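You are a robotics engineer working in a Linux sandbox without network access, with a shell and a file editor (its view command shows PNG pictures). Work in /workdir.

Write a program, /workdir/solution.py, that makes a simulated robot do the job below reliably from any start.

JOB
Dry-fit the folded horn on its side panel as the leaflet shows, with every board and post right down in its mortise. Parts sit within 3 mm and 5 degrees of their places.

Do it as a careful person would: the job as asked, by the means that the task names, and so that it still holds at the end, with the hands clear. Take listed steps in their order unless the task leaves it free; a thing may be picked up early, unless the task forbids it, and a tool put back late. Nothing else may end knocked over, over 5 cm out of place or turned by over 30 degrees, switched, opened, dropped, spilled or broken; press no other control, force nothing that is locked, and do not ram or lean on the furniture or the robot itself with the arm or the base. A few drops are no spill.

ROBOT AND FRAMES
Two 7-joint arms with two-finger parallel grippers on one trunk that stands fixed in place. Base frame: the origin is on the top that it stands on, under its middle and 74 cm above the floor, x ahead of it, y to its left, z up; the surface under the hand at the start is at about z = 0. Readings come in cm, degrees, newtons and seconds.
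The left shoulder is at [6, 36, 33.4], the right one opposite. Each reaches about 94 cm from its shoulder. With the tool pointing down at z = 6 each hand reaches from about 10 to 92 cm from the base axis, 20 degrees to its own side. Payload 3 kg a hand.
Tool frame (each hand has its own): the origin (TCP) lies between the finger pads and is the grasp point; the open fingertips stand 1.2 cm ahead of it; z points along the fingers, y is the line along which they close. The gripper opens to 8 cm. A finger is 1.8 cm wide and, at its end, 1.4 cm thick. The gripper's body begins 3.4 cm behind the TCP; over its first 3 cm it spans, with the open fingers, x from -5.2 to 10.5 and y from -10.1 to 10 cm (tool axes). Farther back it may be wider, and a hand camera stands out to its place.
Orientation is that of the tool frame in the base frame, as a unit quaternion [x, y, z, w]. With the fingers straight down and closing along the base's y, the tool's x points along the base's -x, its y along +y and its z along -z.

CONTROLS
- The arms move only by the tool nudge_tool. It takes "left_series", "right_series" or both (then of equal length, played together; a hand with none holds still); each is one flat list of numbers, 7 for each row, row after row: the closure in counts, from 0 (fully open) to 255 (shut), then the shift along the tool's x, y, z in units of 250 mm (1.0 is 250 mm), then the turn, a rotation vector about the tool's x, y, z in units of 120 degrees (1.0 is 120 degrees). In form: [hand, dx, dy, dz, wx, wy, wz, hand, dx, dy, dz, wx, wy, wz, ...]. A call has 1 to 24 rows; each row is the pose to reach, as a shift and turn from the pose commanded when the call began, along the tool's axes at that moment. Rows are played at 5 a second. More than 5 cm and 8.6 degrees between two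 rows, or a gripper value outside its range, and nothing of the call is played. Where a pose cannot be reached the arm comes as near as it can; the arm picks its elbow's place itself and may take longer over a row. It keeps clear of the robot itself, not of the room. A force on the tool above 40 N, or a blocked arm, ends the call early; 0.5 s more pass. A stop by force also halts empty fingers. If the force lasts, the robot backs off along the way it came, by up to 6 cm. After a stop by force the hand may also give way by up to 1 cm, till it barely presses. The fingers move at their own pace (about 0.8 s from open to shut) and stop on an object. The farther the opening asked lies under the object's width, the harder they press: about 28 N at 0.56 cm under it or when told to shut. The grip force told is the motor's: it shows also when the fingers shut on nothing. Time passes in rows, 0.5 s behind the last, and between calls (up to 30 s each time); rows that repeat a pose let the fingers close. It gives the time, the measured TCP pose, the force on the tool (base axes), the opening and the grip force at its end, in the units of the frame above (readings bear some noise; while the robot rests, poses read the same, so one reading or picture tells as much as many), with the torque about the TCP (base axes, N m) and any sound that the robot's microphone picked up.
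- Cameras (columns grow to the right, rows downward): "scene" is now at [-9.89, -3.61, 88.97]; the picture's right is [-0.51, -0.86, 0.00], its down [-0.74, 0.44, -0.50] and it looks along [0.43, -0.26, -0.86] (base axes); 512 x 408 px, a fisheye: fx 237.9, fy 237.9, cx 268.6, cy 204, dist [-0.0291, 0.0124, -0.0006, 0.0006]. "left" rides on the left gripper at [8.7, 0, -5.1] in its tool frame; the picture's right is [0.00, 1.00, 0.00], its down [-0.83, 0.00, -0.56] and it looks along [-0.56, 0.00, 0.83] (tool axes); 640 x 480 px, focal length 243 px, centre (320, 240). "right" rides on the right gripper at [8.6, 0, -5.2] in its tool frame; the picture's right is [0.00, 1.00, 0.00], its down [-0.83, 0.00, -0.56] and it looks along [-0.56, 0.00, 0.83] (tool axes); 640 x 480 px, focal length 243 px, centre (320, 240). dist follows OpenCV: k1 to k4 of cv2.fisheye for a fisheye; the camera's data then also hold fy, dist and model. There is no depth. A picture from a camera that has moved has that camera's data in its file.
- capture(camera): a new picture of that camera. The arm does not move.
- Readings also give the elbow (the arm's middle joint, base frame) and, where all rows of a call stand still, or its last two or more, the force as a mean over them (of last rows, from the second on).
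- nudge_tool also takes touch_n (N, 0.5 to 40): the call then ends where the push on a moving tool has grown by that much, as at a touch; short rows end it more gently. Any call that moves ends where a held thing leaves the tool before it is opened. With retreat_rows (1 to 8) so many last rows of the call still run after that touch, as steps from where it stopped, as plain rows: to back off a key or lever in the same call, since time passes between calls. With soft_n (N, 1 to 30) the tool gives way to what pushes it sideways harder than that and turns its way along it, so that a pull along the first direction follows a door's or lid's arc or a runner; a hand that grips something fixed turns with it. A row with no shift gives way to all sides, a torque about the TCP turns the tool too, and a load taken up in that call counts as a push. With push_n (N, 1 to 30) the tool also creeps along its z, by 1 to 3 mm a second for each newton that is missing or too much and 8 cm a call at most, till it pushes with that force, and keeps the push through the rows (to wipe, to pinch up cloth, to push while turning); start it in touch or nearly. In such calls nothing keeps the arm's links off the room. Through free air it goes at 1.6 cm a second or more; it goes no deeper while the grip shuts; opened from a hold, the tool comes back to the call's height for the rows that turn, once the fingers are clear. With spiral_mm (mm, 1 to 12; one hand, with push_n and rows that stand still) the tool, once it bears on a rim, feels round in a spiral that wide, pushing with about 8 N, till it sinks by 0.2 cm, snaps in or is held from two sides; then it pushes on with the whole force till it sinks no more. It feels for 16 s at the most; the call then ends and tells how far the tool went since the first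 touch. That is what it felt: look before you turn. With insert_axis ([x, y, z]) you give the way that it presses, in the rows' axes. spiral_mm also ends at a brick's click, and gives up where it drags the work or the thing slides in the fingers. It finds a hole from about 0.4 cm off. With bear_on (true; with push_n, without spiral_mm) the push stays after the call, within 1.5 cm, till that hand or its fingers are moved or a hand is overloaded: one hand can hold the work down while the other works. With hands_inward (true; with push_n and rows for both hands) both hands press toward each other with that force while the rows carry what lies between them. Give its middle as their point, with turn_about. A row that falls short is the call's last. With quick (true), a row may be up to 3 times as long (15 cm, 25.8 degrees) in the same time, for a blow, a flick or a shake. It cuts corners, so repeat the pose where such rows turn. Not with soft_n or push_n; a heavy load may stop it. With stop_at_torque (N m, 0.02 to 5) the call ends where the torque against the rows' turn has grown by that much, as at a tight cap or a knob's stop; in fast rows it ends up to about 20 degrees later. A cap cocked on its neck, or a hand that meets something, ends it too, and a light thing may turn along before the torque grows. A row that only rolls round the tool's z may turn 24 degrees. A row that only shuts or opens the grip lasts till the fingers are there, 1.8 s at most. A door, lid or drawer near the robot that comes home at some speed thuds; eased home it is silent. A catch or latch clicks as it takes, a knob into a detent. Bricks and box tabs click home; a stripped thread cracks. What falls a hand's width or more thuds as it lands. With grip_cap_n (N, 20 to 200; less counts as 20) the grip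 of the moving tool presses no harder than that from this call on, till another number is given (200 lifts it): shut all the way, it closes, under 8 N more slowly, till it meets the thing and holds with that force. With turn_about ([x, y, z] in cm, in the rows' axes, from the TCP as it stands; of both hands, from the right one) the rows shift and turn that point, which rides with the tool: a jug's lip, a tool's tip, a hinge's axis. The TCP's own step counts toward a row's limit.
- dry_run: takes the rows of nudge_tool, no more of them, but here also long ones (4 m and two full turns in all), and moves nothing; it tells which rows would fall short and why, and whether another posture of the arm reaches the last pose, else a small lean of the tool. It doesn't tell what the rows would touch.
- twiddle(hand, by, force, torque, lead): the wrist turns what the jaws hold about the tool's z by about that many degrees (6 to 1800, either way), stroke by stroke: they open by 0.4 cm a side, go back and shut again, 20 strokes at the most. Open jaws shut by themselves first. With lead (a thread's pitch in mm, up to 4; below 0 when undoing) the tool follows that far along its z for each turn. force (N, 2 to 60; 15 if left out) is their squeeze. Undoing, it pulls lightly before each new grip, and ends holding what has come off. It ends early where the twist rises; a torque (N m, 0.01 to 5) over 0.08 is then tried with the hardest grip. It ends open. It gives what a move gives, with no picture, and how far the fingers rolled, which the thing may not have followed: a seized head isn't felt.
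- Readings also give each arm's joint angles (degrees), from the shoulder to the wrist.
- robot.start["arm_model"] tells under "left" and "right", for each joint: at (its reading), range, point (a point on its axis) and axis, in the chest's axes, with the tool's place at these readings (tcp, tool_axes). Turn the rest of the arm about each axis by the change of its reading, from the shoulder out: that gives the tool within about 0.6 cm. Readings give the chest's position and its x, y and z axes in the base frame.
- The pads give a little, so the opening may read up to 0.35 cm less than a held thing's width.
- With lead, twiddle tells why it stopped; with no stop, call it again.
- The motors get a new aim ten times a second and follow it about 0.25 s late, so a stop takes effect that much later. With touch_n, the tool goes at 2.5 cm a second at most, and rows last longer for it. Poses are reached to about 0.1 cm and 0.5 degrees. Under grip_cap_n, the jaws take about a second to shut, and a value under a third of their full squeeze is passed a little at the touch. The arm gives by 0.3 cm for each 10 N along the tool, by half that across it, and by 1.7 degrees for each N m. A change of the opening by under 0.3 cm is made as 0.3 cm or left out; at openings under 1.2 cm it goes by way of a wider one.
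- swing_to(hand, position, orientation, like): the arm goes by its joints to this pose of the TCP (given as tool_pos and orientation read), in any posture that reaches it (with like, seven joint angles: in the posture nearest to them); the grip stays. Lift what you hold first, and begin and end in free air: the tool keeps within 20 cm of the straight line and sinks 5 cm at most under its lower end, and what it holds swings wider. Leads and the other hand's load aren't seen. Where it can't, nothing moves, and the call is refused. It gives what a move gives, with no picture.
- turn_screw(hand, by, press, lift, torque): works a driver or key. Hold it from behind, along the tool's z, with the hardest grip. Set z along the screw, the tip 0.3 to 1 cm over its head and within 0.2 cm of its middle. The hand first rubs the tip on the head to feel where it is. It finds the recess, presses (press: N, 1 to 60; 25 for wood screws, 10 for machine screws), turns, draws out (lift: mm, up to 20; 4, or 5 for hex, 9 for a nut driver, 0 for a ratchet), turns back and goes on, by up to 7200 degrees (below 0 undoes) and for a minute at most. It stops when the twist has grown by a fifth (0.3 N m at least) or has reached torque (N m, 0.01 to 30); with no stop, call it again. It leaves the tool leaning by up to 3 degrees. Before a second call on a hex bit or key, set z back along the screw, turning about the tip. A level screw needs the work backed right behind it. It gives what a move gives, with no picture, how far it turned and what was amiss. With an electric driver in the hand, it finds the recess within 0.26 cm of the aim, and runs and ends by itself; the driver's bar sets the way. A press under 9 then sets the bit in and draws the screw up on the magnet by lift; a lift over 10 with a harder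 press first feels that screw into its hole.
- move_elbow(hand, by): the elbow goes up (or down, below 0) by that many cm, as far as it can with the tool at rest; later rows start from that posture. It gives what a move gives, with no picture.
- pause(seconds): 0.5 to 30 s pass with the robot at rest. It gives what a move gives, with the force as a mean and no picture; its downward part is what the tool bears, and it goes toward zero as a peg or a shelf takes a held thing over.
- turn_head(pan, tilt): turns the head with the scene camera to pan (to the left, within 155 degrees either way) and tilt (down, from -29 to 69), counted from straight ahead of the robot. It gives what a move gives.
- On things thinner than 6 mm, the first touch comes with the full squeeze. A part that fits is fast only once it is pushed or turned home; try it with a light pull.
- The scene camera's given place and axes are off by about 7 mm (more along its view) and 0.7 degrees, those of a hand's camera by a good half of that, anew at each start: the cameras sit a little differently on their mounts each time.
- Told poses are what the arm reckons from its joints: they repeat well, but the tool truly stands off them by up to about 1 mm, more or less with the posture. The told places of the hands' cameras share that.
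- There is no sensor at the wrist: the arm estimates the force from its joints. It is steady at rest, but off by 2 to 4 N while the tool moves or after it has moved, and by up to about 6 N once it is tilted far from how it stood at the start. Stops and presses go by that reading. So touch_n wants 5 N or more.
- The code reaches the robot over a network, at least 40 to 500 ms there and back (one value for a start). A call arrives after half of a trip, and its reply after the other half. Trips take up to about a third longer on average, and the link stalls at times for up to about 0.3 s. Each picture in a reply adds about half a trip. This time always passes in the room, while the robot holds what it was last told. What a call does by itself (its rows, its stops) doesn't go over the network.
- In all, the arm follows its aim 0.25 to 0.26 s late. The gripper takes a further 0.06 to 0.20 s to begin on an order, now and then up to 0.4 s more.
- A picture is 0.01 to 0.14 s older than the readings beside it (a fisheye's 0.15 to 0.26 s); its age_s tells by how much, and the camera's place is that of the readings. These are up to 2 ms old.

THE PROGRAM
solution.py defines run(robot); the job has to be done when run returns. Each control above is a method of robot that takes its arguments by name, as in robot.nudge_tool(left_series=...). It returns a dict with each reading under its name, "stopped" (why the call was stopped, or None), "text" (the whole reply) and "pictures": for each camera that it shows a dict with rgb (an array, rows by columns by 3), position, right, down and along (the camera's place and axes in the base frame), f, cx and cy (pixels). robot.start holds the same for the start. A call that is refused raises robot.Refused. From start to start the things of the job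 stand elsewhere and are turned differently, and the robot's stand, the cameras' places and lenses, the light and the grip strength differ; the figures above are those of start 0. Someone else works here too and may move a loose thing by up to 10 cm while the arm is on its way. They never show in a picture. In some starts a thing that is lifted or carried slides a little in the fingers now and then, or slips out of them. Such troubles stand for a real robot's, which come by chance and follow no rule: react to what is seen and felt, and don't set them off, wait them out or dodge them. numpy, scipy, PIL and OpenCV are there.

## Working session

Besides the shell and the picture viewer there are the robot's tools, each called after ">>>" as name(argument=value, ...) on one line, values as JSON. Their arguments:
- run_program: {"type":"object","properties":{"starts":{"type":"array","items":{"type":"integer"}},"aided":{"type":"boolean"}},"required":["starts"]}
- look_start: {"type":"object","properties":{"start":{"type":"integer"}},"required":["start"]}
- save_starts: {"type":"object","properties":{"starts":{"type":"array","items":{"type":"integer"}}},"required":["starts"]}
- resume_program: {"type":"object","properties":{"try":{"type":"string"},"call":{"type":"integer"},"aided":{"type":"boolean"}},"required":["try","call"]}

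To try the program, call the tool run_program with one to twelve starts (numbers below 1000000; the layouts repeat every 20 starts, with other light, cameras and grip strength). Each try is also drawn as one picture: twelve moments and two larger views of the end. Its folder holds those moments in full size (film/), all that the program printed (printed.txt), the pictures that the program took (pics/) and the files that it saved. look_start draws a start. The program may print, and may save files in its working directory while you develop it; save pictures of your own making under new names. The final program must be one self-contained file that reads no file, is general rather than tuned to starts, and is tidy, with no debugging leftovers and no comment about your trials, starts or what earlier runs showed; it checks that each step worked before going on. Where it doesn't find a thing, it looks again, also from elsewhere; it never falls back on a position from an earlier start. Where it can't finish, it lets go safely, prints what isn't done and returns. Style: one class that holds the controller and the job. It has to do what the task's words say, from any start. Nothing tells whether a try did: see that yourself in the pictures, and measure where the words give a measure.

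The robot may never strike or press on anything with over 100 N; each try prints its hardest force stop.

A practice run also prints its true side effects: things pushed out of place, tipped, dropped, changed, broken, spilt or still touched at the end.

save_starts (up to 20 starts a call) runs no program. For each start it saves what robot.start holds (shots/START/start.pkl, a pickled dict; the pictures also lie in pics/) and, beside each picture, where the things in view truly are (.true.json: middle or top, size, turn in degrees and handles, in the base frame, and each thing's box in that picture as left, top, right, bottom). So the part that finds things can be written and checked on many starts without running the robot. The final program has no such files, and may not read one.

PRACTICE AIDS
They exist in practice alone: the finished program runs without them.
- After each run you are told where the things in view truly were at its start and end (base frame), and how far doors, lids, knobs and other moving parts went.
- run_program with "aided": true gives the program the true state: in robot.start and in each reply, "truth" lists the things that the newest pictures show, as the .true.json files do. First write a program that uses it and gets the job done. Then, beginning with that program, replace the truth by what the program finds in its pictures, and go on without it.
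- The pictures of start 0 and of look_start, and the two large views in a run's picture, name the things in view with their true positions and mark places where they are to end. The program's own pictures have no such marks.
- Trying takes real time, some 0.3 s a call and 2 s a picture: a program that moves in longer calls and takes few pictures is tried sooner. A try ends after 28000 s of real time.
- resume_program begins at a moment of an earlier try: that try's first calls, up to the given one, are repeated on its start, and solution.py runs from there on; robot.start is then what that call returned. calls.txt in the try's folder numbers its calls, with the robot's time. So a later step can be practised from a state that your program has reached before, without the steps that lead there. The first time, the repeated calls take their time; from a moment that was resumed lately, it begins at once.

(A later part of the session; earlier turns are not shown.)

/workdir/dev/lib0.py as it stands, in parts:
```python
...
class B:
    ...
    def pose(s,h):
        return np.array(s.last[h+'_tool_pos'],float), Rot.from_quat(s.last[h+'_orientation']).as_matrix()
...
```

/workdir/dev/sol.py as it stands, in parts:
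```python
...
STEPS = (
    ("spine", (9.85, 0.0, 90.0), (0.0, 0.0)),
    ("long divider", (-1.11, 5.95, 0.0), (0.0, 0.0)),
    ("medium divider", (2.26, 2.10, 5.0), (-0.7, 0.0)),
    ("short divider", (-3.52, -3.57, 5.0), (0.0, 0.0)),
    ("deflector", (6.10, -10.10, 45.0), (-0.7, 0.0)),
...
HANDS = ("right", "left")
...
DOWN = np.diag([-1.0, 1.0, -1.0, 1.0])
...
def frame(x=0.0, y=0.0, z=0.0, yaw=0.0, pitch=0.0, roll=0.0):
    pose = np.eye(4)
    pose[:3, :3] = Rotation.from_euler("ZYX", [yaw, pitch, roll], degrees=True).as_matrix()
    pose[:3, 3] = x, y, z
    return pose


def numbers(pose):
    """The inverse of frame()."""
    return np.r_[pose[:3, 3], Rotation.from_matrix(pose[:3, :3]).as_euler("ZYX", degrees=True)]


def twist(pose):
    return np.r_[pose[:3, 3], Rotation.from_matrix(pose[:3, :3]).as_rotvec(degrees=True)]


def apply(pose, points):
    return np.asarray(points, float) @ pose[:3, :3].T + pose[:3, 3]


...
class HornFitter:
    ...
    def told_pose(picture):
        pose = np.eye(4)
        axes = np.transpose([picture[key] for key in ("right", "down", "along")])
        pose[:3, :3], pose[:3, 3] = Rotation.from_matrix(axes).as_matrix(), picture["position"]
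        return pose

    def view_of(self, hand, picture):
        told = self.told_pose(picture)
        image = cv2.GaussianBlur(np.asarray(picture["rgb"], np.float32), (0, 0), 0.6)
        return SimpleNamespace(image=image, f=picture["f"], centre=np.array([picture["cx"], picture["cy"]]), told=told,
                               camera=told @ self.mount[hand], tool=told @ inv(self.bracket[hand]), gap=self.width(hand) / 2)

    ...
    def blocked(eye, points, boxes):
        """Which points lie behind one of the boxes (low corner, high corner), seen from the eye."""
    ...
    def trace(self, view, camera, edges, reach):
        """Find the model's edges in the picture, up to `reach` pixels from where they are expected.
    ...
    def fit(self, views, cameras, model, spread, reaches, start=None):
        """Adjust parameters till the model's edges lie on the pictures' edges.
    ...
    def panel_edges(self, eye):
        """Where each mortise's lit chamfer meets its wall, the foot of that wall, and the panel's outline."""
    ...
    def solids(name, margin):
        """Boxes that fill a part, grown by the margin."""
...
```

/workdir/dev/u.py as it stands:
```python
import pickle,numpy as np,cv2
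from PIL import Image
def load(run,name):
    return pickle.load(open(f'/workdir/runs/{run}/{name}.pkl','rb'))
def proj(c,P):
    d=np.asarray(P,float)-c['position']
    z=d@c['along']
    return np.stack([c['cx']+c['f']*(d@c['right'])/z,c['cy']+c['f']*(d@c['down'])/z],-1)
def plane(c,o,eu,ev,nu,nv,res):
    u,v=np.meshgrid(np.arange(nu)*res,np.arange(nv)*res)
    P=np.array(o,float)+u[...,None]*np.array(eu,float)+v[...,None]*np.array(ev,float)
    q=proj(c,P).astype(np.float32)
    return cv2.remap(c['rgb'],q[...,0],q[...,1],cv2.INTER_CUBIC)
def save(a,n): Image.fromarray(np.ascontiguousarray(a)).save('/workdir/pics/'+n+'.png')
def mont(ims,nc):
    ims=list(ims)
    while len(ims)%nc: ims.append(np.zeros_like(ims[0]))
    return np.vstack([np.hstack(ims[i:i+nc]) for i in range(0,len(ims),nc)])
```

```bash
cd /workdir; cat runs/007_start0/printed.txt | cut -c1-220; echo; head -22 runs/007_start2/printed.txt | cut -c1-220
```

```text
[23s #6] calibration right [-0.244  0.421  1.106  0.449  0.099 -0.02 ] [ 39.063 -21.972   1.48   -0.198   0.      0.   ] 0.902 5
[23s #6] survey right [  2. -28.  25.   0.  25.   0.]
[27s #7] survey right [  4. -21.  22.   0.  25.   0.]
[29s #8] survey right [  0. -34.  22.   0.  15.   0.]
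[54s #14] calibration left [ 0.36   0.559 -0.968 -0.016  0.081 -0.199] [ 39.172 -21.941   1.334   0.004   0.      0.   ] 0.889 5
[54s #14] survey left [ 2. 28. 25.  0. 25.  0.]
[58s #15] survey left [ 4. 21. 22.  0. 25.  0.]
[59s #16] survey left [-0. 34. 22.  0. 15. -0.]
[60s #17] parts 10
[62s #18] inspect spine left (0, 180, np.float64(0.0), 0) [-0.03   0.02   0.096  0.046  0.     0.   ] 0.853
[68s #18] grip 0.9 [ 0.049 -0.009  0.034 -0.     0.115 -0.064]
[68s #19] hold [ 0.001  0.074  0.055 -0.023  0.619] 0.93
[74s #19] over 0.9
[74s #20] hold [-0.004  0.078  0.01   0.055  0.665] 0.772
[79s #21] hold [-0.01   0.085  0.138  0.053 -1.354] 0.694
[82s #21] insert 0.0 [0.045 0.071 0.556 0.158 0.162 0.324] [-2.2, 3.2, 11.5] [-0.02, 0.23, -0.14]
[82s #22] hold [-0.005  0.084  0.179  0.024 -1.523] 0.709
[84s #23] hold [-0.008  0.084  0.146  0.016 -1.422] 0.771
[88s #23] insert 0.12 [ 0.198 -0.049  0.382  0.014 -0.125 -0.162] [-3.5, 0.4, 6.2] [-0.03, 0.15, -0.18]
[88s #24] hold [ 0.     0.013 -0.022  0.075  1.306] 0.684
[90s #25] hold [-0.005  0.003  0.014 -0.012  0.028] 0.775
[93s #25] insert -0.12 [-0.102 -0.006  0.446  0.001  0.146 -0.081] [-3.5, 3.5, 8.1] [0.18, 0.05, -0.21]
[93s #26] hold [-0.003 -0.003  0.001 -0.032 -0.039] 0.721
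[95s #27] hold [-0.002  0.002 -0.006  0.011 -0.088] 0.737
[98s #27] insert 0.24 [ 0.333 -0.014  0.101  0.013 -0.752 -0.081] [-3.4, 2.7, 4.5] [-0.23, 0.08, -0.25]
[100s #27] press [ 0.322 -0.004  0.101  0.014 -0.671 -0.162] [-4.2, 3.0, 6.9]
[100s #28] hold [ 0.004  0.008 -0.057  0.066  0.896] 0.677
[106s #29] after [0.032 0.126 0.1   0.073 0.    0.   ] 0.875
[110s #30] inspect long divider left (0, 0, np.float64(0.0), 0) [-0.056  0.018  0.088  0.069  0.     0.   ] 0.858
[115s #30] grip 0.87 [ 0.014  0.003  0.054 -0.229 -0.115 -0.156]
[115s #31] hold [0.065 0.09  0.144 0.111 0.008] 0.85
[120s #31] over 0.87
[120s #32] hold [0.123 0.072 0.028 0.199 0.059] 0.745
[125s #33] hold [0.069 0.08  0.105 0.157 0.245] 0.761
[129s #33] insert 0.0 [-0.019 -0.034 -0.044  0.225  0.115 -0.114] [-0.2, 0.4, 0.7] [-0.13, 0.03, -0.08]
[130s #33] press [-0.004 -0.049 -0.064  0.225  0.     0.   ] [-0.9, 1.4, 5.7]
[130s #34] hold [0.058 0.074 0.065 0.081 0.686] 0.714
[136s #35] after [0.047 0.01  0.056 0.239 0.    0.   ] 0.965
[145s #36] inspect medium divider right (0, 0, np.float64(0.0), 0) [ 0.078  0.016  0.065 -0.057  0.     0.   ] 0.942
[151s #36] grip 0.87 [ 0.001 -0.064  0.05  -0.001 -0.229 -0.025]
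[151s #37] hold [ 0.067  0.013  0.125 -0.197  0.301] 0.838
[156s #37] over 0.87
[156s #38] hold [ 0.088  0.019  0.101 -0.216  0.283] 0.773
[161s #39] hold [ 0.059  0.011  0.196 -0.28  -0.318] 0.692
[165s #39] insert 0.0 [ 0.02  -0.015 -0.03   0.013 -0.234  0.105] [-0.3, 0.9, 0.9] [-0.07, -0.2, 0.11]
[166s #39] press [ 0.021 -0.005 -0.04   0.013 -0.234  0.105] [-2.4, 0.5, 6.9]
[166s #40] hold [ 0.057  0.016  0.131 -0.241  0.254] 0.692
[171s #41] after [ 0.003  0.008  0.062 -0.24   0.     0.   ] 0.971
[174s #42] inspect short divider right (0, 0, np.float64(0.0), 10) [0.108 0.014 0.049 0.027 0.    0.   ] 0.921
[178s #42] grip 0.87 [-0.047 -0.04   0.001  0.01   0.212  0.06 ]
[178s #43] hold [ 0.006  0.016  0.064 -0.099 -0.168] 0.781
[183s #43] over 0.87
[183s #44] hold [-0.014  0.023  0.058 -0.15  -0.185] 0.885
[188s #45] hold [-0.02   0.022  0.062 -0.144 -0.219] 0.814
[192s #45] insert 0.0 [ 0.086 -0.034  0.03   0.14  -0.124  0.082] [2.7, -0.8, 2.2] [0.04, 0.17, 0.28]
[194s #45] press [ 0.093 -0.01   0.01   0.149 -0.005 -0.027] [3.2, -2.1, 5.9]
[194s #46] hold [-0.022  0.025  0.066 -0.029 -0.154] 0.77
[198s #47] after [ 0.041 -0.029  0.078  0.032  0.     0.   ] 0.974
[201s #48] inspect deflector right (0, 0, np.float64(0.0), 0) [-0.054 -0.016  0.112  0.132  0.     0.   ] 0.949
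[206s #48] grip 0.87 [ 0.068 -0.09   0.05  -0.115 -0.229 -0.066]
[206s #49] hold [ 0.07   0.012  0.141 -0.358  0.388] 0.785
[211s #49] over 0.87
[211s #50] hold [-0.022  0.01   0.154 -0.372  0.531] 0.752
[216s #51] hold [ 0.011  0.009  0.181 -0.373 -0.356] 0.78
[220s #51] insert 0.0 [ 0.062 -0.047 -0.049 -0.241 -0.256  0.019] [2.1, 0.9, 1.5] [0.09, -0.06, 0.16]
[222s #51] press [ 0.062 -0.075 -0.059 -0.241 -0.256  0.019] [-0.2, 0.8, 6.9]
[222s #52] hold [-0.017  0.011  0.153 -0.335  0.421] 0.738
[227s #53] after [ 0.    -0.035  0.072 -0.143  0.     0.   ] 0.897
[230s #54] inspect post right (0, 30, 0, 0) [0.081 0.014 0.056 0.    0.    0.   ] 0.839
[236s #54] grip 1.71 [ 0.036 -0.078 -0.03   0.114 -0.229 -0.198]
[236s #55] hold [ 0.119  0.055  0.022 -0.048  0.51 ] 0.707
[241s #55] over 1.71
[241s #56] hold [ 0.144  0.046 -0.016 -0.084  0.813] 0.707
[246s #57] hold [ 0.137  0.049 -0.014 -0.098  0.923] 0.711
[250s #57] insert 0.0 [ 0.013 -0.066  0.02   0.216  0.14  -0.081] [2.9, 0.3, 2.9] [0.03, 0.11, 0.21]
[251s #57] press [ 0.027 -0.062  0.02   0.216  0.14  -0.081] [1.1, -0.5, 9.6]
[251s #58] hold [ 0.151  0.044 -0.019 -0.09   1.004] 0.747
[256s #59] after [-0.018 -0.014 -0.038  0.     0.     0.   ] 0.827
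[265s #60] inspect post left (330, 330, 0, 0) [-0.013  0.006 -0.004 -0.     0.     0.   ] 0.886
[271s #60] grip 1.71 [ 0.029  0.034 -0.026  0.059  0.221  0.022]
[271s #61] hold [ 0.218 -0.07  -0.064  0.036  0.944] 0.745
[276s #61] over 1.71
[276s #62] hold [ 0.187 -0.053 -0.045  0.006  0.695] 0.701
[281s #63] hold [ 0.167 -0.028 -0.03  -0.002  0.952] 0.66
[285s #63] insert 0.0 [-0.01  -0.103  0.016 -0.105 -0.115 -0.458] [-1.1, -1.9, 3.3] [-0.31, 0.27, -0.17]
[286s #63] press [ 0.004 -0.077  0.016 -0.105 -0.115 -0.229] [-1.7, -0.7, 6.9]
[286s #64] hold [ 0.189 -0.058 -0.045  0.001  0.498] 0.618
[291s #65] after [ 0.051 -0.007 -0.069 -0.     0.     0.   ] 0.81
[309s #67] inspect baffle right (180, 180, np.float64(0.0), 0) [-0.118  0.02   0.042 -0.038  0.     0.   ] 0.922
[314s #67] grip 0.9 [-0.021 -0.008  0.04  -0.    -0.229 -0.236]
[314s #68] hold [-0.053 -0.018  0.104 -0.189 -0.227] 0.863
[321s #68] over 0.9
[321s #69] hold [-0.028 -0.03  -0.005 -0.081 -1.217] 0.925
[326s #70] hold [-0.053 -0.019  0.099 -0.205 -0.211] 0.869
[330s #70] insert 0.0 [-0.032  0.003 -0.1   -0.146  0.114 -0.115] [-1.0, 0.1, -1.0] [0.11, -0.02, 0.15]
[331s #70] press [-0.057 -0.007 -0.13  -0.146  0.229 -0.115] [-0.4, -0.1, 1.7]
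[331s #71] hold [-0.054 -0.018  0.098 -0.217 -0.198] 0.9
[336s #72] after [ 0.039 -0.018 -0.058  0.071  0.     0.   ] 0.961
[346s #73] inspect baffle left (180, 0, np.float64(-0.5), 0) [ 0.025  0.018 -0.005  0.154  0.     0.   ] 0.971
[351s #73] grip 0.87 [ 0.024  0.017 -0.026 -0.229 -0.     0.044]
[351s #74] hold [-0.09  -0.102 -0.083 -0.066 -0.49 ] 0.962
[357s #74] over 0.87
[357s #75] hold [-0.029 -0.099 -0.176 -0.059 -1.862] 0.796
[363s #76] hold [ 0.064 -0.096 -0.078  0.024 -0.412] 0.835
[366s #76] insert 0.0 [-0.087  0.064  0.136 -0.005 -0.081  0.243] [-2.2, -2.1, 4.9] [0.09, 0.23, -0.1]
[368s #76] press [-0.087  0.064  0.136 -0.005 -0.081  0.243] [-3.0, 0.0, 9.5]
[368s #77] hold [-0.072 -0.096 -0.121  0.013 -0.447] 0.782
[373s #78] after [ 0.053 -0.093  0.071  0.216  0.     0.   ] 0.828
[377s #79] inspect end board left (0, 0, np.float64(0.0), 0) [-0.04   0.008  0.093 -0.003  0.     0.   ] 0.906
[382s #79] grip 0.87 [-0.02   0.043  0.024  0.115  0.115  0.002]
[382s #80] hold [0.033 0.08  0.031 0.013 0.778] 0.939
[386s #80] over 0.87
[386s #81] hold [ 0.089  0.067 -0.043  0.175 -0.355] 0.871
[392s #82] hold [ 0.088  0.067  0.008  0.127 -0.454] 0.852
[395s #82] insert 0.0 [-0.025 -0.059 -0.024  0.11   0.     0.   ] [-1.4, -1.6, 0.8] [0.1, 0.03, -0.11]
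[397s #82] press [-0.015 -0.064 -0.044  0.11  -0.     0.115] [-2.1, 0.7, 5.7]
[397s #83] hold [ 0.101  0.069  0.033  0.131 -0.799] 0.861
[402s #84] after [ 0.018 -0.021  0.035 -0.001  0.     0.   ] 0.954
[411s #85] inspect end board right (0, 0, np.float64(0.0), 0) [ 0.107 -0.006  0.082  0.054  0.     0.   ] 0.933
[416s #85] grip 0.87 [ 0.055 -0.063  0.04   0.115  0.114 -0.029]
[416s #86] hold [ 0.46   0.024  0.075 -0.134  0.259] 0.776
[420s #86] over 0.87
[420s #87] hold [ 0.443  0.021  0.05  -0.175  0.296] 0.782
[426s #88] hold [ 0.471  0.021  0.062 -0.168  0.249] 0.698
[429s #88] insert 0.0 [ 0.022 -0.044 -0.01  -0.031 -0.    -0.115] [1.9, 0.1, 1.7] [0.01, 0.15, 0.18]
[431s #88] press [ 0.032 -0.034 -0.01   0.083 -0.    -0.115] [0.8, 1.4, 7.8]
[431s #89] hold [-0.134  0.031  0.024 -0.091  0.695] 0.826
[436s #90] after [ 0.02  -0.01   0.094 -0.007  0.     0.   ] 0.955

[23s #6] calibration right [ 0.358 -0.093  0.048 -0.538 -0.267 -0.135] [ 29.084 -16.987   1.445  -0.112   0.      0.   ] 0.891 5
[23s #6] survey right [  2. -28.  25.  -0.  25.  -0.]
[28s #7] survey right [  4. -21.  22.  -0.  25.  -0.]
[29s #8] survey right [  0. -34.  22.  -0.  15.  -0.]
[54s #14] calibration left [ 0.077 -0.259  0.134 -0.344 -0.027 -0.171] [ 29.179 -16.938   1.335   0.096   0.      0.   ] 0.888 5
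[54s #14] survey left [ 2. 28. 25. -0. 25.  0.]
[57s #15] survey left [ 4. 21. 22. -0. 25.  0.]
[59s #16] survey left [ 0. 34. 22. -0. 15.  0.]
[61s #17] parts 10
[70s #18] inspect spine right (0, 0, np.float64(0.0), 0) [ 0.002 -0.025  0.067  0.005  0.     0.   ] 0.875
[76s #18] grip 0.88 [-0.018  0.012 -0.035  0.     0.    -0.222]
[76s #19] hold [ 0.001  0.038  0.092 -0.083  0.206] 0.876
[82s #19] over 0.88
[82s #20] hold [ 0.003  0.034  0.09  -0.059  0.132] 0.882
[87s #21] hold [ 0.001  0.032  0.074 -0.066  0.276] 0.824
[90s #21] insert 0.0 [ 0.027  0.056  0.015 -0.05   0.     0.162] [-1.1, -0.3, 0.6] [0.4, -0.12, 0.16]
[92s #21] press [ 0.027  0.036  0.015 -0.05   0.     0.162] [-2.5, -1.6, 6.4]
[92s #22] hold [ 0.001  0.029  0.083 -0.02   0.191] 0.776
[97s #23] after [-0.005 -0.041  0.032  0.037  0.     0.   ] 0.923
[107s #24] inspect long divider left (0, 0, np.float64(0.0), 0) [0.009 0.015 0.084 0.066 0.    0.   ] 0.853
[112s #24] grip 0.88 [-0.006  0.003 -0.035  0.115 -0.114 -0.067]
[112s #25] hold [0.014 0.086 0.051 0.075 0.229] 0.756
```

View /workdir/runs/007_start0/film.png

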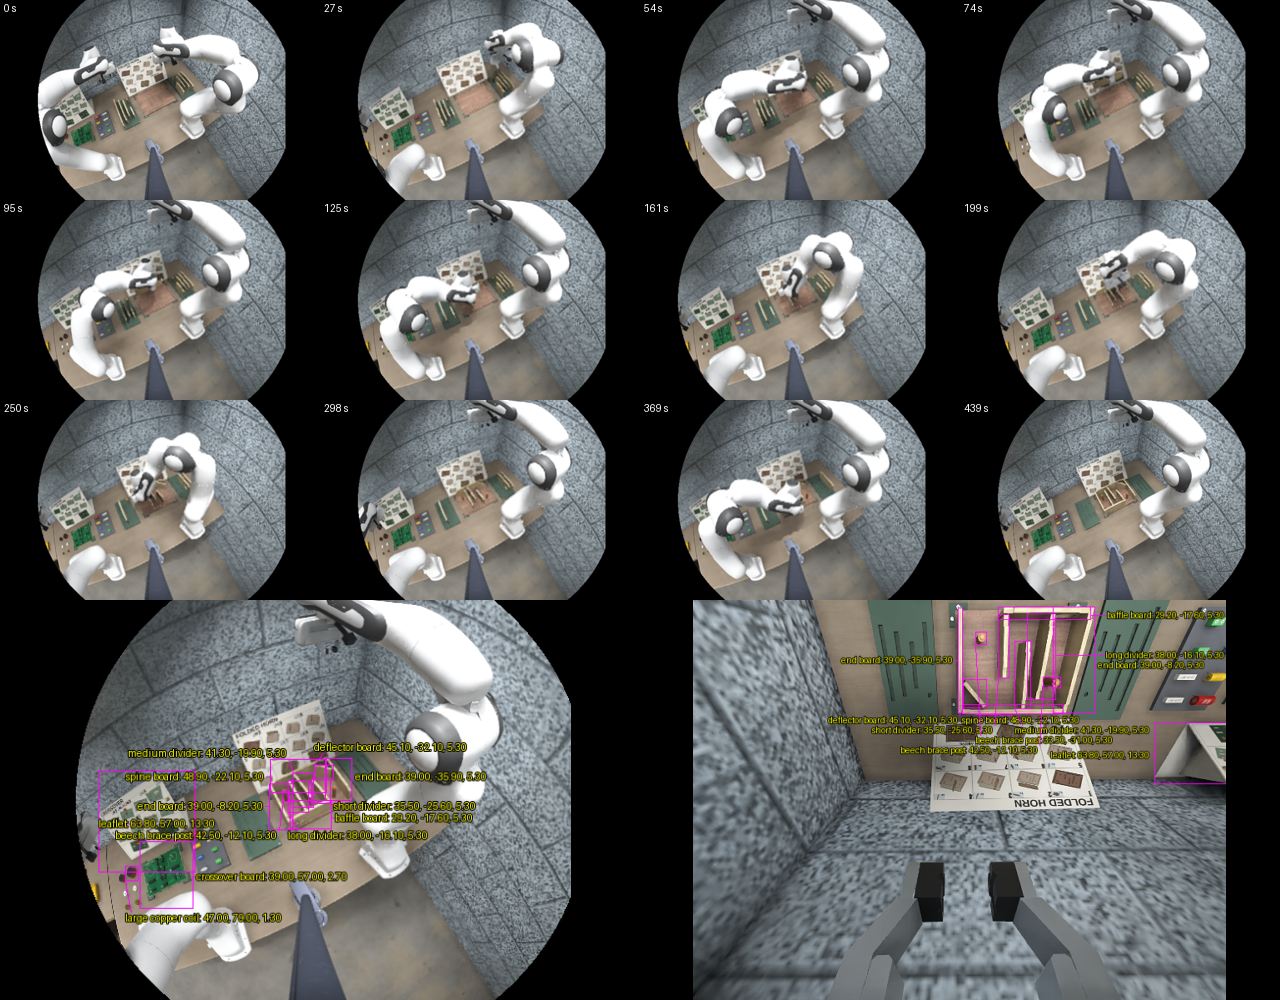

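```bash
cd /workdir/dev; cat > rp.py <<'E'
import pickle,glob,os,numpy as np,cv2
from PIL import Image
from sol import *
from u import save,mont
np.set_printoptions(suppress=True,precision=3,linewidth=200)
class Run:
    def __init__(s,name,cls=None):
        s.dir='/workdir/runs/'+name; d=pickle.load(open(s.dir+'/log.pkl','rb')); s.d=d; s.log=[None]+d['log']
        s.files=[None]+sorted((f for f in glob.glob(s.dir+'/pics/*.png') if not os.path.basename(f).startswith('000')),key=lambda f:int(os.path.basename(f).split('_')[0]))
        st=dict(d['start']); st['pictures']=pickle.load(open('/workdir/shots/0/start.pkl','rb'))['pictures']
        class R: start=st
        class J(cls or HornFitter):
            def note(self,*a):
                if s.verbose: print(*a)
        s.verbose=True
        s.j=J(R); s.j.bracket=d['bracket']; s.j.mount=dict(d['mount']); s.j.panel=dict(d['panel'])
    def rgb(s,k): return np.array(Image.open(s.files[k]).convert('RGB'))
    def view(s,k):
        e=s.log[k]; j=s.j; j.reading=dict(j.reading); j.reading[e['hand']+'_width']=e['width']
        j.parts=[SimpleNamespace(name=n,pose=p,seated=a) for n,p,a in e['parts']]; j.step=e['step']
        return j.view_of(e['hand'],dict(e['picture'],rgb=s.rgb(k)))
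E
cat > /tmp/a.py <<'E'
import sys; sys.path.insert(0,'/workdir/dev')
from rp import *
a=Run('007_start0'); b=Run('007_start2'); print(len(a.files),len(a.log))
ims=[a.rgb(k)[::-1,::-1][:,220:420] for k in (19,20,21,22,24,25,28)]+[a.rgb(k)[::-1,::-1][:,220:420] for k in (74,75,76,80,81,82,86)]+[b.rgb(k)[::-1,::-1][:,220:420] for k in (31,32,33,34)]+[a.rgb(k)[::-1,::-1][:,220:420] for k in (55,56,57)]
save(mont(ims,7),'m1')
E
python3 /tmp/a.py
```

```text
91 91
```

View /workdir/pics/m1.png

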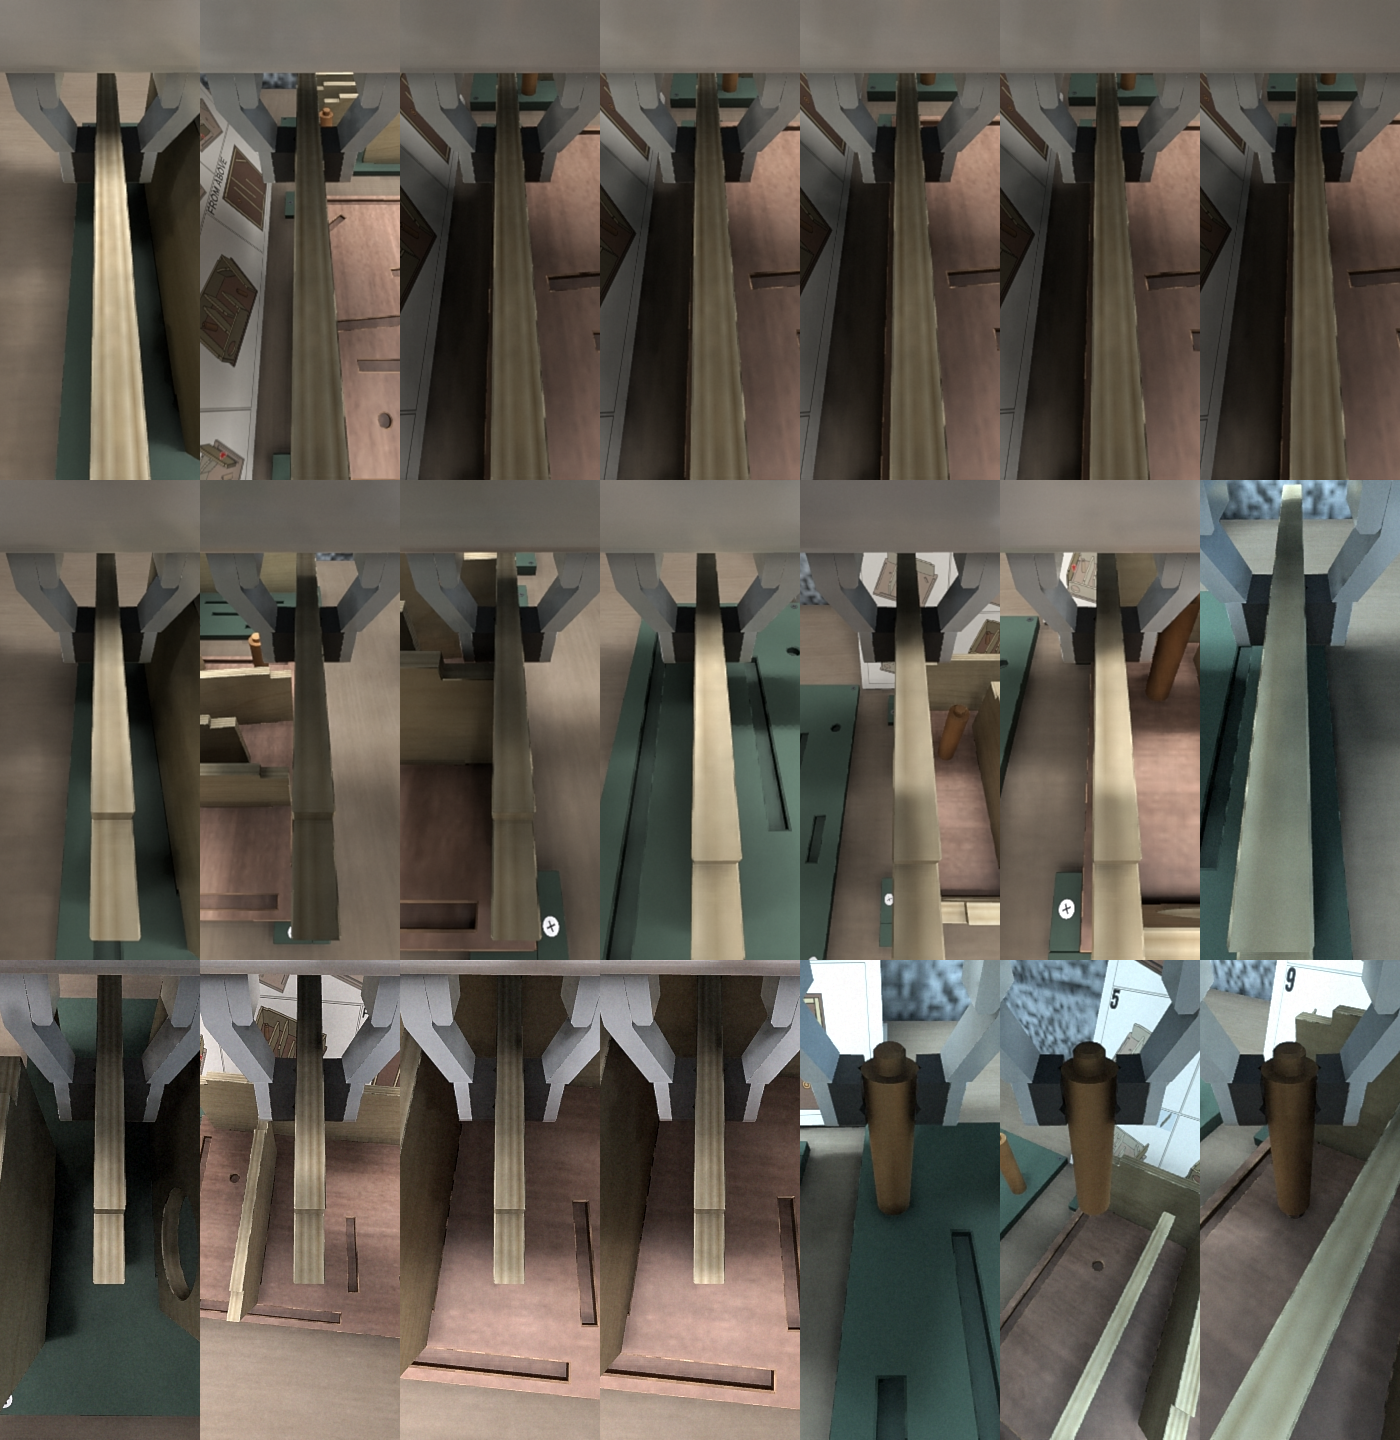

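```bash
cd /workdir/dev; cat > /tmp/a.py <<'E'
import sys; sys.path.insert(0,'/workdir/dev')
from rp import *
for name in ('007_start0','007_start2'):
  a=Run(name); j=a.j
  for k in range(18,len(a.log)):
    e=a.log[k]; h=e['hand']; v=a.view(k)
    cam=inv(j.panel[h])@v.camera
    seated=[p for p in j.parts if p.pose[2,3]>-0.7]
    def model(eye):
        E=j.panel_edges(eye); hid=np.zeros(len(E),bool)
        for p in j.parts: hid|=j.blocked(apply(inv(p.pose),eye),apply(inv(p.pose),E[:,:3]),j.solids(p.name,0.15))
        if e['by']=='hold':
            T=inv(j.panel[h])@v.tool
            hid|=j.blocked(apply(inv(T),eye),apply(inv(T),E[:,:3]),[((-13,-.6,-1.2),(13,.6,7.7))])
        return E[~hid]
    T=inv(j.panel[h])@v.tool; foot=frame(*apply(T,(0,0,7.6)))
    if abs(foot[1,3])>16 or (e['by']=='hold' and foot[2,3]>3): continue
    p,share=j.fit([v],lambda p:[foot@frame(*p)@inv(foot)@cam],model,(0.1,0.1,0.1,0.2,0.2,0.2),(4,3,2))
    n=len(j.trace(v,cam,model(cam[:3,3]),2)[0])
    print(k,h,e['by'],STEPS[e['step']][0],foot[:3,3].round(2),'corr',p,round(share,2),n)
E
python3 /tmp/a.py
```

```text
21 left hold spine [10.04  0.25  0.4 ] corr [-0.044  0.027  0.015 -0.005 -0.153  0.051] 0.84 290
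22 left hold spine [10.09  0.17 -0.06] corr [-0.049  0.038  0.032 -0.021 -0.116  0.097] 0.86 283
23 left hold spine [10.    0.22  0.36] corr [-0.028  0.027  0.023  0.018 -0.138  0.022] 0.83 312
24 left hold spine [ 9.9   0.21 -0.35] corr [-0.046  0.031  0.013 -0.01  -0.153  0.025] 0.81 323
25 left hold spine [9.92 0.33 0.26] corr [-0.063 -0.027 -0.004 -0.048 -0.107  0.042] 0.82 333
26 left hold spine [ 9.91  0.49 -0.3 ] corr [-0.053  0.023  0.015 -0.045 -0.135  0.083] 0.83 325
27 left hold spine [9.92 0.52 0.21] corr [-0.064  0.015  0.006 -0.039 -0.124  0.065] 0.76 333
28 left hold spine [ 9.94  0.07 -0.62] corr [-0.08   0.053  0.005 -0.01  -0.13   0.069] 0.81 315
29 left inspect spine [ 9.97  2.74 11.04] corr [-0.103 -0.025 -0.029 -0.03  -0.119  0.081] 0.86 569
33 left hold long divider [-1.11  5.91  0.35] corr [-0.064  0.017  0.009  0.003  0.062  0.007] 0.94 474
34 left hold long divider [-1.07  5.91 -0.65] corr [-0.079 -0.025 -0.001 -0.008  0.042  0.027] 0.91 452
35 left inspect long divider [-4.3   6.02 11.34] corr [-0.003  0.053 -0.045  0.034  0.093 -0.159] 0.88 518
39 right hold medium divider [2.29 2.1  0.4 ] corr [-0.099 -0.006 -0.011  0.072 -0.048 -0.049] 0.97 134
40 right hold medium divider [ 2.25  2.11 -0.64] corr [-0.097 -0.011  0.012  0.063 -0.029 -0.017] 0.93 122
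41 right inspect medium divider [-0.96  1.84 11.18] corr [-0.008  0.046  0.005  0.002  0.025 -0.105] 0.93 557
45 right hold short divider [-4.88 -3.68  0.52] corr [-0.066 -0.    -0.015 -0.019  0.069 -0.127] 0.84 255
46 right hold short divider [-4.81 -3.68 -0.48] corr [-0.078  0.003 -0.001 -0.     0.036 -0.095] 0.85 253
47 right inspect short divider [-6.71 -3.91 11.19] corr [-0.021  0.016 -0.006 -0.008  0.068  0.112] 0.91 383
51 right hold deflector [  6.02 -10.24   0.39] corr [-0.074 -0.032 -0.039  0.068  0.031  0.012] 0.84 49
52 right hold deflector [  6.09 -10.19  -0.65] corr [-0.056 -0.013 -0.034  0.047 -0.01   0.006] 0.8 51
53 right inspect deflector [  3.84 -12.41  11.2 ] corr [-0.12   0.038 -0.164  0.124  0.    -0.046] 0.75 209
57 right hold post [3.37 9.84 0.44] corr [ 0.007 -0.003 -0.04   0.098 -0.092 -0.078] 0.88 140
58 right hold post [ 3.46  9.81 -0.56] corr [ 0.012  0.03  -0.042  0.101 -0.096 -0.041] 0.85 115
59 right inspect post [ 0.68  8.28 11.16] corr [ 0.024  0.066 -0.033  0.102  0.041 -0.134] 0.92 330
63 left hold post [-5.48 -8.86  0.39] corr [-0.023 -0.031 -0.045  0.179 -0.05   0.007] 0.93 52
64 left hold post [-5.49 -8.94 -0.61] corr [-0.036 -0.008 -0.017  0.211 -0.012  0.032] 0.91 47
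65 left inspect post [-6.35 -7.15 10.87] corr [ 0.029  0.101  0.017  0.119  0.041 -0.15 ] 0.92 269
76 left hold baffle [-9.71  4.06  0.39] corr [ 0.017  0.019 -0.016  0.084  0.054 -0.012] 0.93 103
77 left hold baffle [-9.75  3.93 -0.46] corr [-0.083  0.025  0.06   0.101 -0.039  0.046] 0.86 63
78 left inspect baffle [-9.72  7.72 11.34] corr [ 0.034 -0.029 -0.025  0.059  0.154  0.042] 0.9 215
82 left hold end board [-0.   13.84  0.33] corr [-0.     0.057  0.003  0.163 -0.009  0.002] 0.62 38
83 left hold end board [ 0.01 13.79 -0.61] corr [-0.     0.033  0.002  0.261 -0.017 -0.001] 0.52 35
84 left inspect end board [-3.16 13.91 11.3 ] corr [-0.08   0.122  0.079  0.233 -0.032 -0.029] 0.78 93
88 right hold end board [ -0.1  -13.84   0.39] corr [0. 0. 0. 0. 0. 0.] 0.0 0
89 right hold end board [ -0.08 -13.85  -0.61] corr [0. 0. 0. 0. 0. 0.] 0.0 0
90 right inspect end board [ -3.23 -13.86  11.2 ] corr [-0.026  0.041  0.005  0.219  0.035  0.006] 0.73 64
21 right hold spine [9.86 0.04 0.39] corr [-0.001 -0.033  0.013 -0.024  0.013  0.042] 0.9 284
22 right hold spine [ 9.87  0.04 -0.61] corr [ 0.009 -0.006  0.012 -0.069  0.004  0.035] 0.9 269
23 right inspect spine [ 9.89 -3.27 11.14] corr [-0.035  0.013  0.023 -0.055  0.003  0.076] 0.8 567
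27 left hold long divider [-1.13  5.95  0.39] corr [-0.008  0.002 -0.009 -0.023  0.074  0.012] 0.92 471
28 left hold long divider [-1.09  5.91 -0.58] corr [ 0.002 -0.004 -0.007 -0.01   0.051 -0.011] 0.92 413
29 left inspect long divider [-4.29  5.98 11.35] corr [ 0.103  0.014 -0.017 -0.06   0.134 -0.123] 0.93 525
33 right hold medium divider [-0.34  1.84  0.84] corr [-0.032  0.035 -0.006  0.004 -0.035 -0.005] 0.91 375
34 right hold medium divider [-0.34  1.86 -0.17] corr [-0.025  0.007 -0.003 -0.002 -0.031  0.   ] 0.88 378
35 right inspect medium divider [-0.95  1.87 11.19] corr [-0.002  0.045 -0.006 -0.021 -0.038 -0.046] 0.93 519
```

```bash
cd /workdir/dev; cat > /tmp/a.py <<'E'
import sys; sys.path.insert(0,'/workdir/dev')
from rp import *
for name in ('007_start0',):
  a=Run(name); j=a.j
  print({h:twist(b) for h,b in j.bracket.items()})
  for k in range(18,60):
    e=a.log[k]; h=e['hand']; v=a.view(k)
    print(k,h,e['by'],'aim',numbers(inv(j.panel[h])@e['aim']@DOWN),'tool-aim',twist(inv(e['aim'])@e['tool']),'view-tool',twist(inv(e['tool'])@v.tool))
E
python3 /tmp/a.py; sed -n 40,60p /workdir/runs/007_start0/calls.txt
```

```text
{'right': array([  8.57 ,  -0.03 ,  -5.18 , -26.832, -26.801,  87.067]), 'left': array([  8.53,   0.02,  -5.03, -26.76, -26.74,  87.09])}
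18 left inspect aim [ 0.    33.4   18.166  0.    25.     0.   ] tool-aim [ 0.014 -0.009  0.04   0.085 -0.042  0.141] view-tool [-0.027 -0.004 -0.071  0.017 -0.026  0.098]
19 left hold aim [-0.03  33.42   6.7    0.046  0.     0.   ] tool-aim [ 0.049 -0.009  0.034 -0.     0.115 -0.064] view-tool [-0.019 -0.017  0.018  0.02   0.009  0.084]
20 left hold aim [  9.85    0.046  18.166 -90.      0.      0.   ] tool-aim [ 0.004 -0.042  0.03  -0.243  0.243 -0.158] view-tool [ 0.179  0.178 -0.012  0.149 -0.134  0.034]
21 left hold aim [  9.85    0.046   8.    -90.      0.      0.   ] tool-aim [ 0.004 -0.002  0.034 -0.243  0.243 -0.158] view-tool [ 0.18   0.178 -0.031  0.149 -0.127 -0.036]
22 left hold aim [  9.85    0.046   6.95  -90.      0.      0.   ] tool-aim [-0.066  0.028 -0.606 -0.324  0.162 -0.158] view-tool [ 0.183  0.189  0.017  0.119 -0.124 -0.042]
23 left hold aim [  9.85    0.046   8.    -90.      0.      0.   ] tool-aim [-0.026 -0.012  0.024 -0.081  0.243 -0.158] view-tool [ 0.181  0.151  0.021 -0.015 -0.111 -0.052]
24 left hold aim [  9.766  -0.078   6.804 -90.016   1.422  -0.   ] tool-aim [-0.051 -0.028 -0.433  0.162 -0.125 -0.01 ] view-tool [ 0.182  0.182 -0.012 -0.004 -0.048  0.025]
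25 left hold aim [  9.766  -0.078   7.854 -90.016   1.422  -0.   ] tool-aim [ 0.028 -0.008  0.009 -0.079 -0.044 -0.175] view-tool [ 0.211  0.163 -0.01   0.064 -0.129  0.086]
26 left hold aim [  9.763   0.157   6.79  -90.004   1.393  -0.   ] tool-aim [-0.025  0.005 -0.497  0.081  0.146  0.001] view-tool [ 0.187  0.159 -0.006  0.054 -0.125 -0.01 ]
27 left hold aim [  9.763   0.157   7.84  -90.004   1.393  -0.   ] tool-aim [ 0.001 -0.015  0.044 -0.16  -0.097 -0.164] view-tool [ 0.191  0.174 -0.01   0.151 -0.047  0.08 ]
28 left hold aim [  9.761  -0.205   6.595 -90.015   1.481  -0.   ] tool-aim [ 0.014  0.017 -0.35   0.162 -0.671 -0.009] view-tool [ 0.176  0.184 -0.029 -0.    -0.073  0.013]
29 left inspect aim [  9.85    0.     18.166 -90.     20.      0.   ] tool-aim [-0.02  -0.042  0.025  0.144 -0.13   0.112] view-tool [ 0.191  0.188  0.013  0.077 -0.103 -0.029]
30 left inspect aim [ 0.    26.2   18.166  0.    25.     0.   ] tool-aim [ 0.033 -0.009  0.071 -0.226  0.07  -0.046] view-tool [-0.02  -0.019 -0.085 -0.019  0.008 -0.012]
31 left hold aim [-0.056 26.218  6.7    0.069  0.     0.   ] tool-aim [ 0.014  0.003  0.054 -0.229 -0.115 -0.156] view-tool [-0.007 -0.008 -0.012  0.072  0.037  0.11 ]
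32 left hold aim [-1.107  5.95  18.166  0.     0.     0.   ] tool-aim [ 0.034 -0.059  0.02   0.115  0.115 -0.225] view-tool [-0.004 -0.012 -0.01   0.014 -0.05   0.097]
33 left hold aim [-1.107  5.95   8.     0.     0.     0.   ] tool-aim [ 0.004  0.001  0.044  0.115  0.115 -0.225] view-tool [-0.007 -0.028  0.005 -0.009 -0.081  0.086]
34 left hold aim [-1.107  5.95   6.75   0.     0.     0.   ] tool-aim [ 0.004 -0.049 -0.186  0.     0.    -0.225] view-tool [-0.036  0.008 -0.011  0.032 -0.073  0.086]
35 left inspect aim [-1.11   5.95  18.166  0.    25.     0.   ] tool-aim [ 0.015  0.081 -0.004 -0.051  0.07   0.228] view-tool [-0.014 -0.026 -0.065 -0.035 -0.033 -0.   ]
36 right inspect aim [  0.   -26.2   18.02   0.    25.     0.  ] tool-aim [-0.064 -0.008  0.003  0.034 -0.179  0.044] view-tool [ 0.037  0.025 -0.043  0.024  0.064 -0.041]
37 right hold aim [  0.078 -26.184   6.7    -0.057   0.      0.   ] tool-aim [ 0.001 -0.064  0.05  -0.001 -0.229 -0.025] view-tool [ 0.034 -0.015  0.004 -0.023  0.056 -0.046]
38 right hold aim [ 1.547  2.099 18.02   5.     0.     0.   ] tool-aim [ 0.03  -0.019  0.02   0.224  0.124 -0.013] view-tool [ 0.022 -0.003 -0.021  0.021 -0.     0.009]
39 right hold aim [2.247 2.099 8.    5.    0.    0.   ] tool-aim [-0.059 -0.035  0.03  -0.105 -0.234 -0.013] view-tool [ 0.039  0.017 -0.031 -0.008  0.094  0.045]
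40 right hold aim [2.247 2.099 6.75  5.    0.    0.   ] tool-aim [ 0.01  -0.019 -0.21  -0.105 -0.234 -0.013] view-tool [0.006 0.023 0.004 0.042 0.063 0.024]
41 right inspect aim [ 2.26  2.1  18.02  5.   25.    0.  ] tool-aim [ 0.013 -0.04   0.006 -0.062 -0.161 -0.257] view-tool [ 0.033  0.04  -0.043 -0.081  0.067  0.003]
42 right inspect aim [ -5.   -22.6   18.02   0.    25.     0.  ] tool-aim [-0.03  -0.056  0.03  -0.004 -0.042 -0.316] view-tool [ 0.035  0.044 -0.041  0.011  0.06   0.089]
43 right hold aim [ -4.892 -22.586   6.7     0.027  10.      0.   ] tool-aim [-0.047 -0.04   0.001  0.01   0.212  0.06 ] view-tool [ 0.041  0.009 -0.011 -0.012  0.033  0.001]
44 right hold aim [-3.544 -3.572 18.02   5.    10.     0.   ] tool-aim [-0.016 -0.049  0.038 -0.18  -0.128 -0.048] view-tool [ 0.019  0.026  0.001  0.017  0.041 -0.001]
45 right hold aim [-3.544 -3.572  8.     5.    10.     0.   ] tool-aim [-0.012 -0.049  0.018 -0.052 -0.238 -0.152] view-tool [ 0.047  0.037 -0.019 -0.079  0.113  0.089]
46 right hold aim [-3.544 -3.572  6.75   5.    10.     0.   ] tool-aim [-0.046 -0.006 -0.273  0.053 -0.005 -0.142] view-tool [ 0.033  0.016  0.012 -0.003  0.055  0.033]
47 right inspect aim [-3.52 -3.57 18.02  5.   25.    0.  ] tool-aim [-0.013 -0.052 -0.006  0.273 -0.147 -0.183] view-tool [ 0.043  0.028 -0.048  0.029  0.065  0.077]
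48 right inspect aim [-5.   22.6  18.02  0.   25.    0.  ] tool-aim [ 0.056  0.024  0.026  0.257 -0.179  0.094] view-tool [ 0.031  0.006 -0.059 -0.038  0.046  0.004]
49 right hold aim [-5.054 22.584  6.7    0.132  0.     0.   ] tool-aim [ 0.068 -0.09   0.05  -0.115 -0.229 -0.066] view-tool [ 0.026  0.019 -0.002  0.025  0.08   0.063]
50 right hold aim [  5.347 -10.153  18.02   45.      0.      0.   ] tool-aim [ 0.051 -0.072  0.06   0.     0.     0.135] view-tool [ 0.053 -0.003 -0.035 -0.031  0.033  0.047]
51 right hold aim [  6.047 -10.153   8.     45.      0.      0.   ] tool-aim [ 0.043 -0.077  0.02   0.     0.     0.241] view-tool [ 0.033  0.023 -0.013 -0.038  0.046  0.008]
52 right hold aim [  6.047 -10.153   6.75   45.      0.      0.   ] tool-aim [-0.028 -0.077 -0.19  -0.019 -0.256  0.241] view-tool [ 0.033  0.013 -0.006 -0.037  0.148 -0.009]
53 right inspect aim [  6.1  -10.1   18.02  45.    25.     0.  ] tool-aim [ 0.038  0.022 -0.004  0.232 -0.044 -0.079] view-tool [ 0.021 -0.027 -0.052 -0.013 -0.083 -0.039]
54 right inspect aim [  7.   -22.6   18.02   0.    25.     0.  ] tool-aim [-0.013 -0.034 -0.006  0.034 -0.179  0.044] view-tool [ 0.035  0.033 -0.062  0.078 -0.004 -0.06 ]
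55 right hold aim [  7.081 -22.586   6.7     0.      0.      0.   ] tool-aim [ 0.036 -0.078 -0.03   0.114 -0.229 -0.198] view-tool [ 0.029  0.039 -0.018  0.03   0.108  0.054]
56 right hold aim [ 3.457  9.875 18.02  30.     0.     0.   ] tool-aim [ 0.065  0.058  0.02  -0.029  0.111 -0.216] view-tool [ 0.018 -0.012 -0.022  0.046  0.009  0.049]
57 right hold aim [ 3.457  9.875  8.    30.     0.     0.   ] tool-aim [ 0.05   0.003 -0.01   0.081  0.14  -0.216] view-tool [ 0.025  0.011 -0.033 -0.053 -0.027  0.067]
58 right hold aim [ 3.457  9.875  6.75  30.     0.     0.   ] tool-aim [-0.046 -0.051 -0.27   0.081  0.14  -0.216] view-tool [ 0.053  0.007 -0.024  0.006  0.035  0.07 ]
59 right inspect aim [ 3.5   9.9  18.02 30.   25.    0.  ] tool-aim [ 0.024  0.022  0.022  0.01  -0.271 -0.089] view-tool [ 0.046 -0.013 -0.032 -0.006  0.115  0.046]
40 64.0 s nudge_tool
41 66.0 s nudge_tool
42 67.5 s nudge_tool
43 67.6 s capture
44 68.8 s nudge_tool
45 70.2 s nudge_tool
46 73.6 s nudge_tool
47 73.7 s capture
48 78.8 s nudge_tool
49 78.8 s capture
50 80.0 s nudge_tool
51 82.5 s nudge_tool
52 82.6 s capture
53 84.3 s nudge_tool
54 84.3 s capture
55 85.4 s nudge_tool
56 87.8 s nudge_tool
57 87.9 s capture
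58 89.5 s nudge_tool
59 89.6 s capture
60 90.7 s nudge_tool
```

```bash
cd /workdir/dev; cat > /tmp/a.py <<'E'
import sys; sys.path.insert(0,'/workdir/dev')
from rp import *
for name in ('007_start0','007_start2'):
  a=Run(name); j=a.j
  for h in HANDS:
    ks=[k for k in range(1,len(a.log)) if a.log[k]['hand']==h]
    C=[j.told_pose(a.log[k]['picture']) for k in ks]; T=[a.log[k]['tool'] for k in ks]
    def res(p): return np.concatenate([twist(inv(frame(*p[:6])@t@j.bracket[h]@frame(*p[6:]))@c)*(1,1,1,.2,.2,.2) for c,t in zip(C,T)])
    r=least_squares(res,np.zeros(12)); print(name,h,r.x[:6],r.x[6:],r.fun.reshape(-1,6).std(0))
    for k,c,t in list(zip(ks,C,T))[:0]: print(k,numbers(t@DOWN).round(0),(c[:3,3]-(t@j.bracket[h]@frame(*r.x[6:]))[:3,3]))
    # measured cameras
    M=[]
    for k in ks:
        e=a.log[k]; v=a.view(k); cam=inv(j.panel[h])@v.camera
        def model(eye):
            E=j.panel_edges(eye); hid=np.zeros(len(E),bool)
            for p in j.parts: hid|=j.blocked(apply(inv(p.pose),eye),apply(inv(p.pose),E[:,:3]),j.solids(p.name,0.15))
            if e['by']=='hold':
                T=inv(j.panel[h])@v.tool
                hid|=j.blocked(apply(inv(T),eye),apply(inv(T),E[:,:3]),[((-13,-.6,-1.2),(13,.6,7.7))])
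            return E[~hid]
        n=len(j.trace(v,cam,model(cam[:3,3]),2)[0])
        if n<250 or cam[2,3]>35: continue
        p,share=j.fit([v],lambda p:[frame(*p)@cam],model,(0.3,0.3,0.3,0.5,0.5,0.5),(4,3,2))
        if share>0.75 and abs(cam[1,3])<15: M.append((k,frame(*p)@cam))
    P0=frame(39,-22,1.5) if name.endswith('0') else frame(29,-17,1.5)
    for kind in ('cam','tool'):
        X=[j.told_pose(a.log[k]['picture']) if kind=='cam' else a.log[k]['tool']@j.bracket[h] for k,_ in M]
        def res(p):
            out=[]
            for x,(k,m) in zip(X,M):
                d=inv(P0@frame(*p[6:]))@x@frame(*p[:6])@inv(m)
                c=m[:3,3]+m[:3,2]*(m[2,3]/-m[2,2])*0.8
                out.append(np.r_[apply(d,c)-c,twist(d)[3:]*0.15])
            return np.concatenate(out)
        r=least_squares(res,np.zeros(12)); print('   ',kind,len(M),r.x[:6],r.x[6:],r.fun.reshape(-1,6).std(0))
E
python3 /tmp/a.py
```

```text
007_start0 right [ 0.056  0.002 -0.009 -0.007 -0.008 -0.009] [ 0.027 -0.046 -0.061  0.014  0.001  0.063] [0.019 0.011 0.017 0.01  0.008 0.008]
    cam 12 [-0.259  0.415  1.022  0.387  0.153 -0.116] [ 0.087  0.019  0.076 -0.131 -0.107  0.11 ] [0.022 0.017 0.014 0.014 0.009 0.005]
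    tool 12 [-0.238  0.359  0.978  0.328  0.124 -0.083] [ 0.046 -0.     0.062 -0.059 -0.132  0.048] [0.027 0.023 0.021 0.015 0.01  0.007]
007_start0 left [ 0.187  0.006 -0.007  0.004  0.025 -0.   ] [-0.018 -0.145 -0.119  0.019 -0.034 -0.071] [0.02  0.015 0.017 0.008 0.011 0.011]
    cam 20 [ 0.322  0.668 -1.065  0.094  0.187 -0.05 ] [ 0.204  0.046 -0.065 -0.056 -0.017  0.173] [0.033 0.037 0.019 0.018 0.01  0.008]
    tool 20 [ 0.293  0.522 -1.195  0.037  0.171 -0.112] [ 0.01   0.036 -0.036  0.021 -0.026  0.189] [0.029 0.03  0.023 0.017 0.013 0.012]
007_start2 right [ 0.054 -0.    -0.014  0.001 -0.008 -0.006] [ 0.007 -0.036  0.005 -0.003 -0.011  0.01 ] [0.02  0.016 0.012 0.008 0.011 0.008]
    cam 13 [ 0.336 -0.105  0.002 -0.612 -0.191 -0.198] [ 0.09  -0.001 -0.007 -0.006  0.002  0.069] [0.015 0.024 0.014 0.01  0.01  0.006]
    tool 13 [ 0.327 -0.161  0.051 -0.67  -0.177 -0.178] [ 0.033 -0.01  -0.045  0.041  0.024  0.068] [0.022 0.018 0.015 0.013 0.012 0.008]
007_start2 left [ 0.171  0.033 -0.081  0.014 -0.008 -0.013] [-0.044 -0.086 -0.168  0.023 -0.004  0.005] [0.018 0.02  0.011 0.01  0.01  0.006]
    cam 9 [ 0.069 -0.204  0.038 -0.247 -0.047 -0.178] [ 0.161  0.048 -0.046  0.03  -0.107  0.051] [0.019 0.017 0.01  0.008 0.009 0.005]
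    tool 9 [ 0.018 -0.285 -0.135 -0.24  -0.066 -0.165] [-0.015 -0.003  0.028  0.026 -0.105  0.049] [0.02  0.019 0.011 0.01  0.007 0.004]
```

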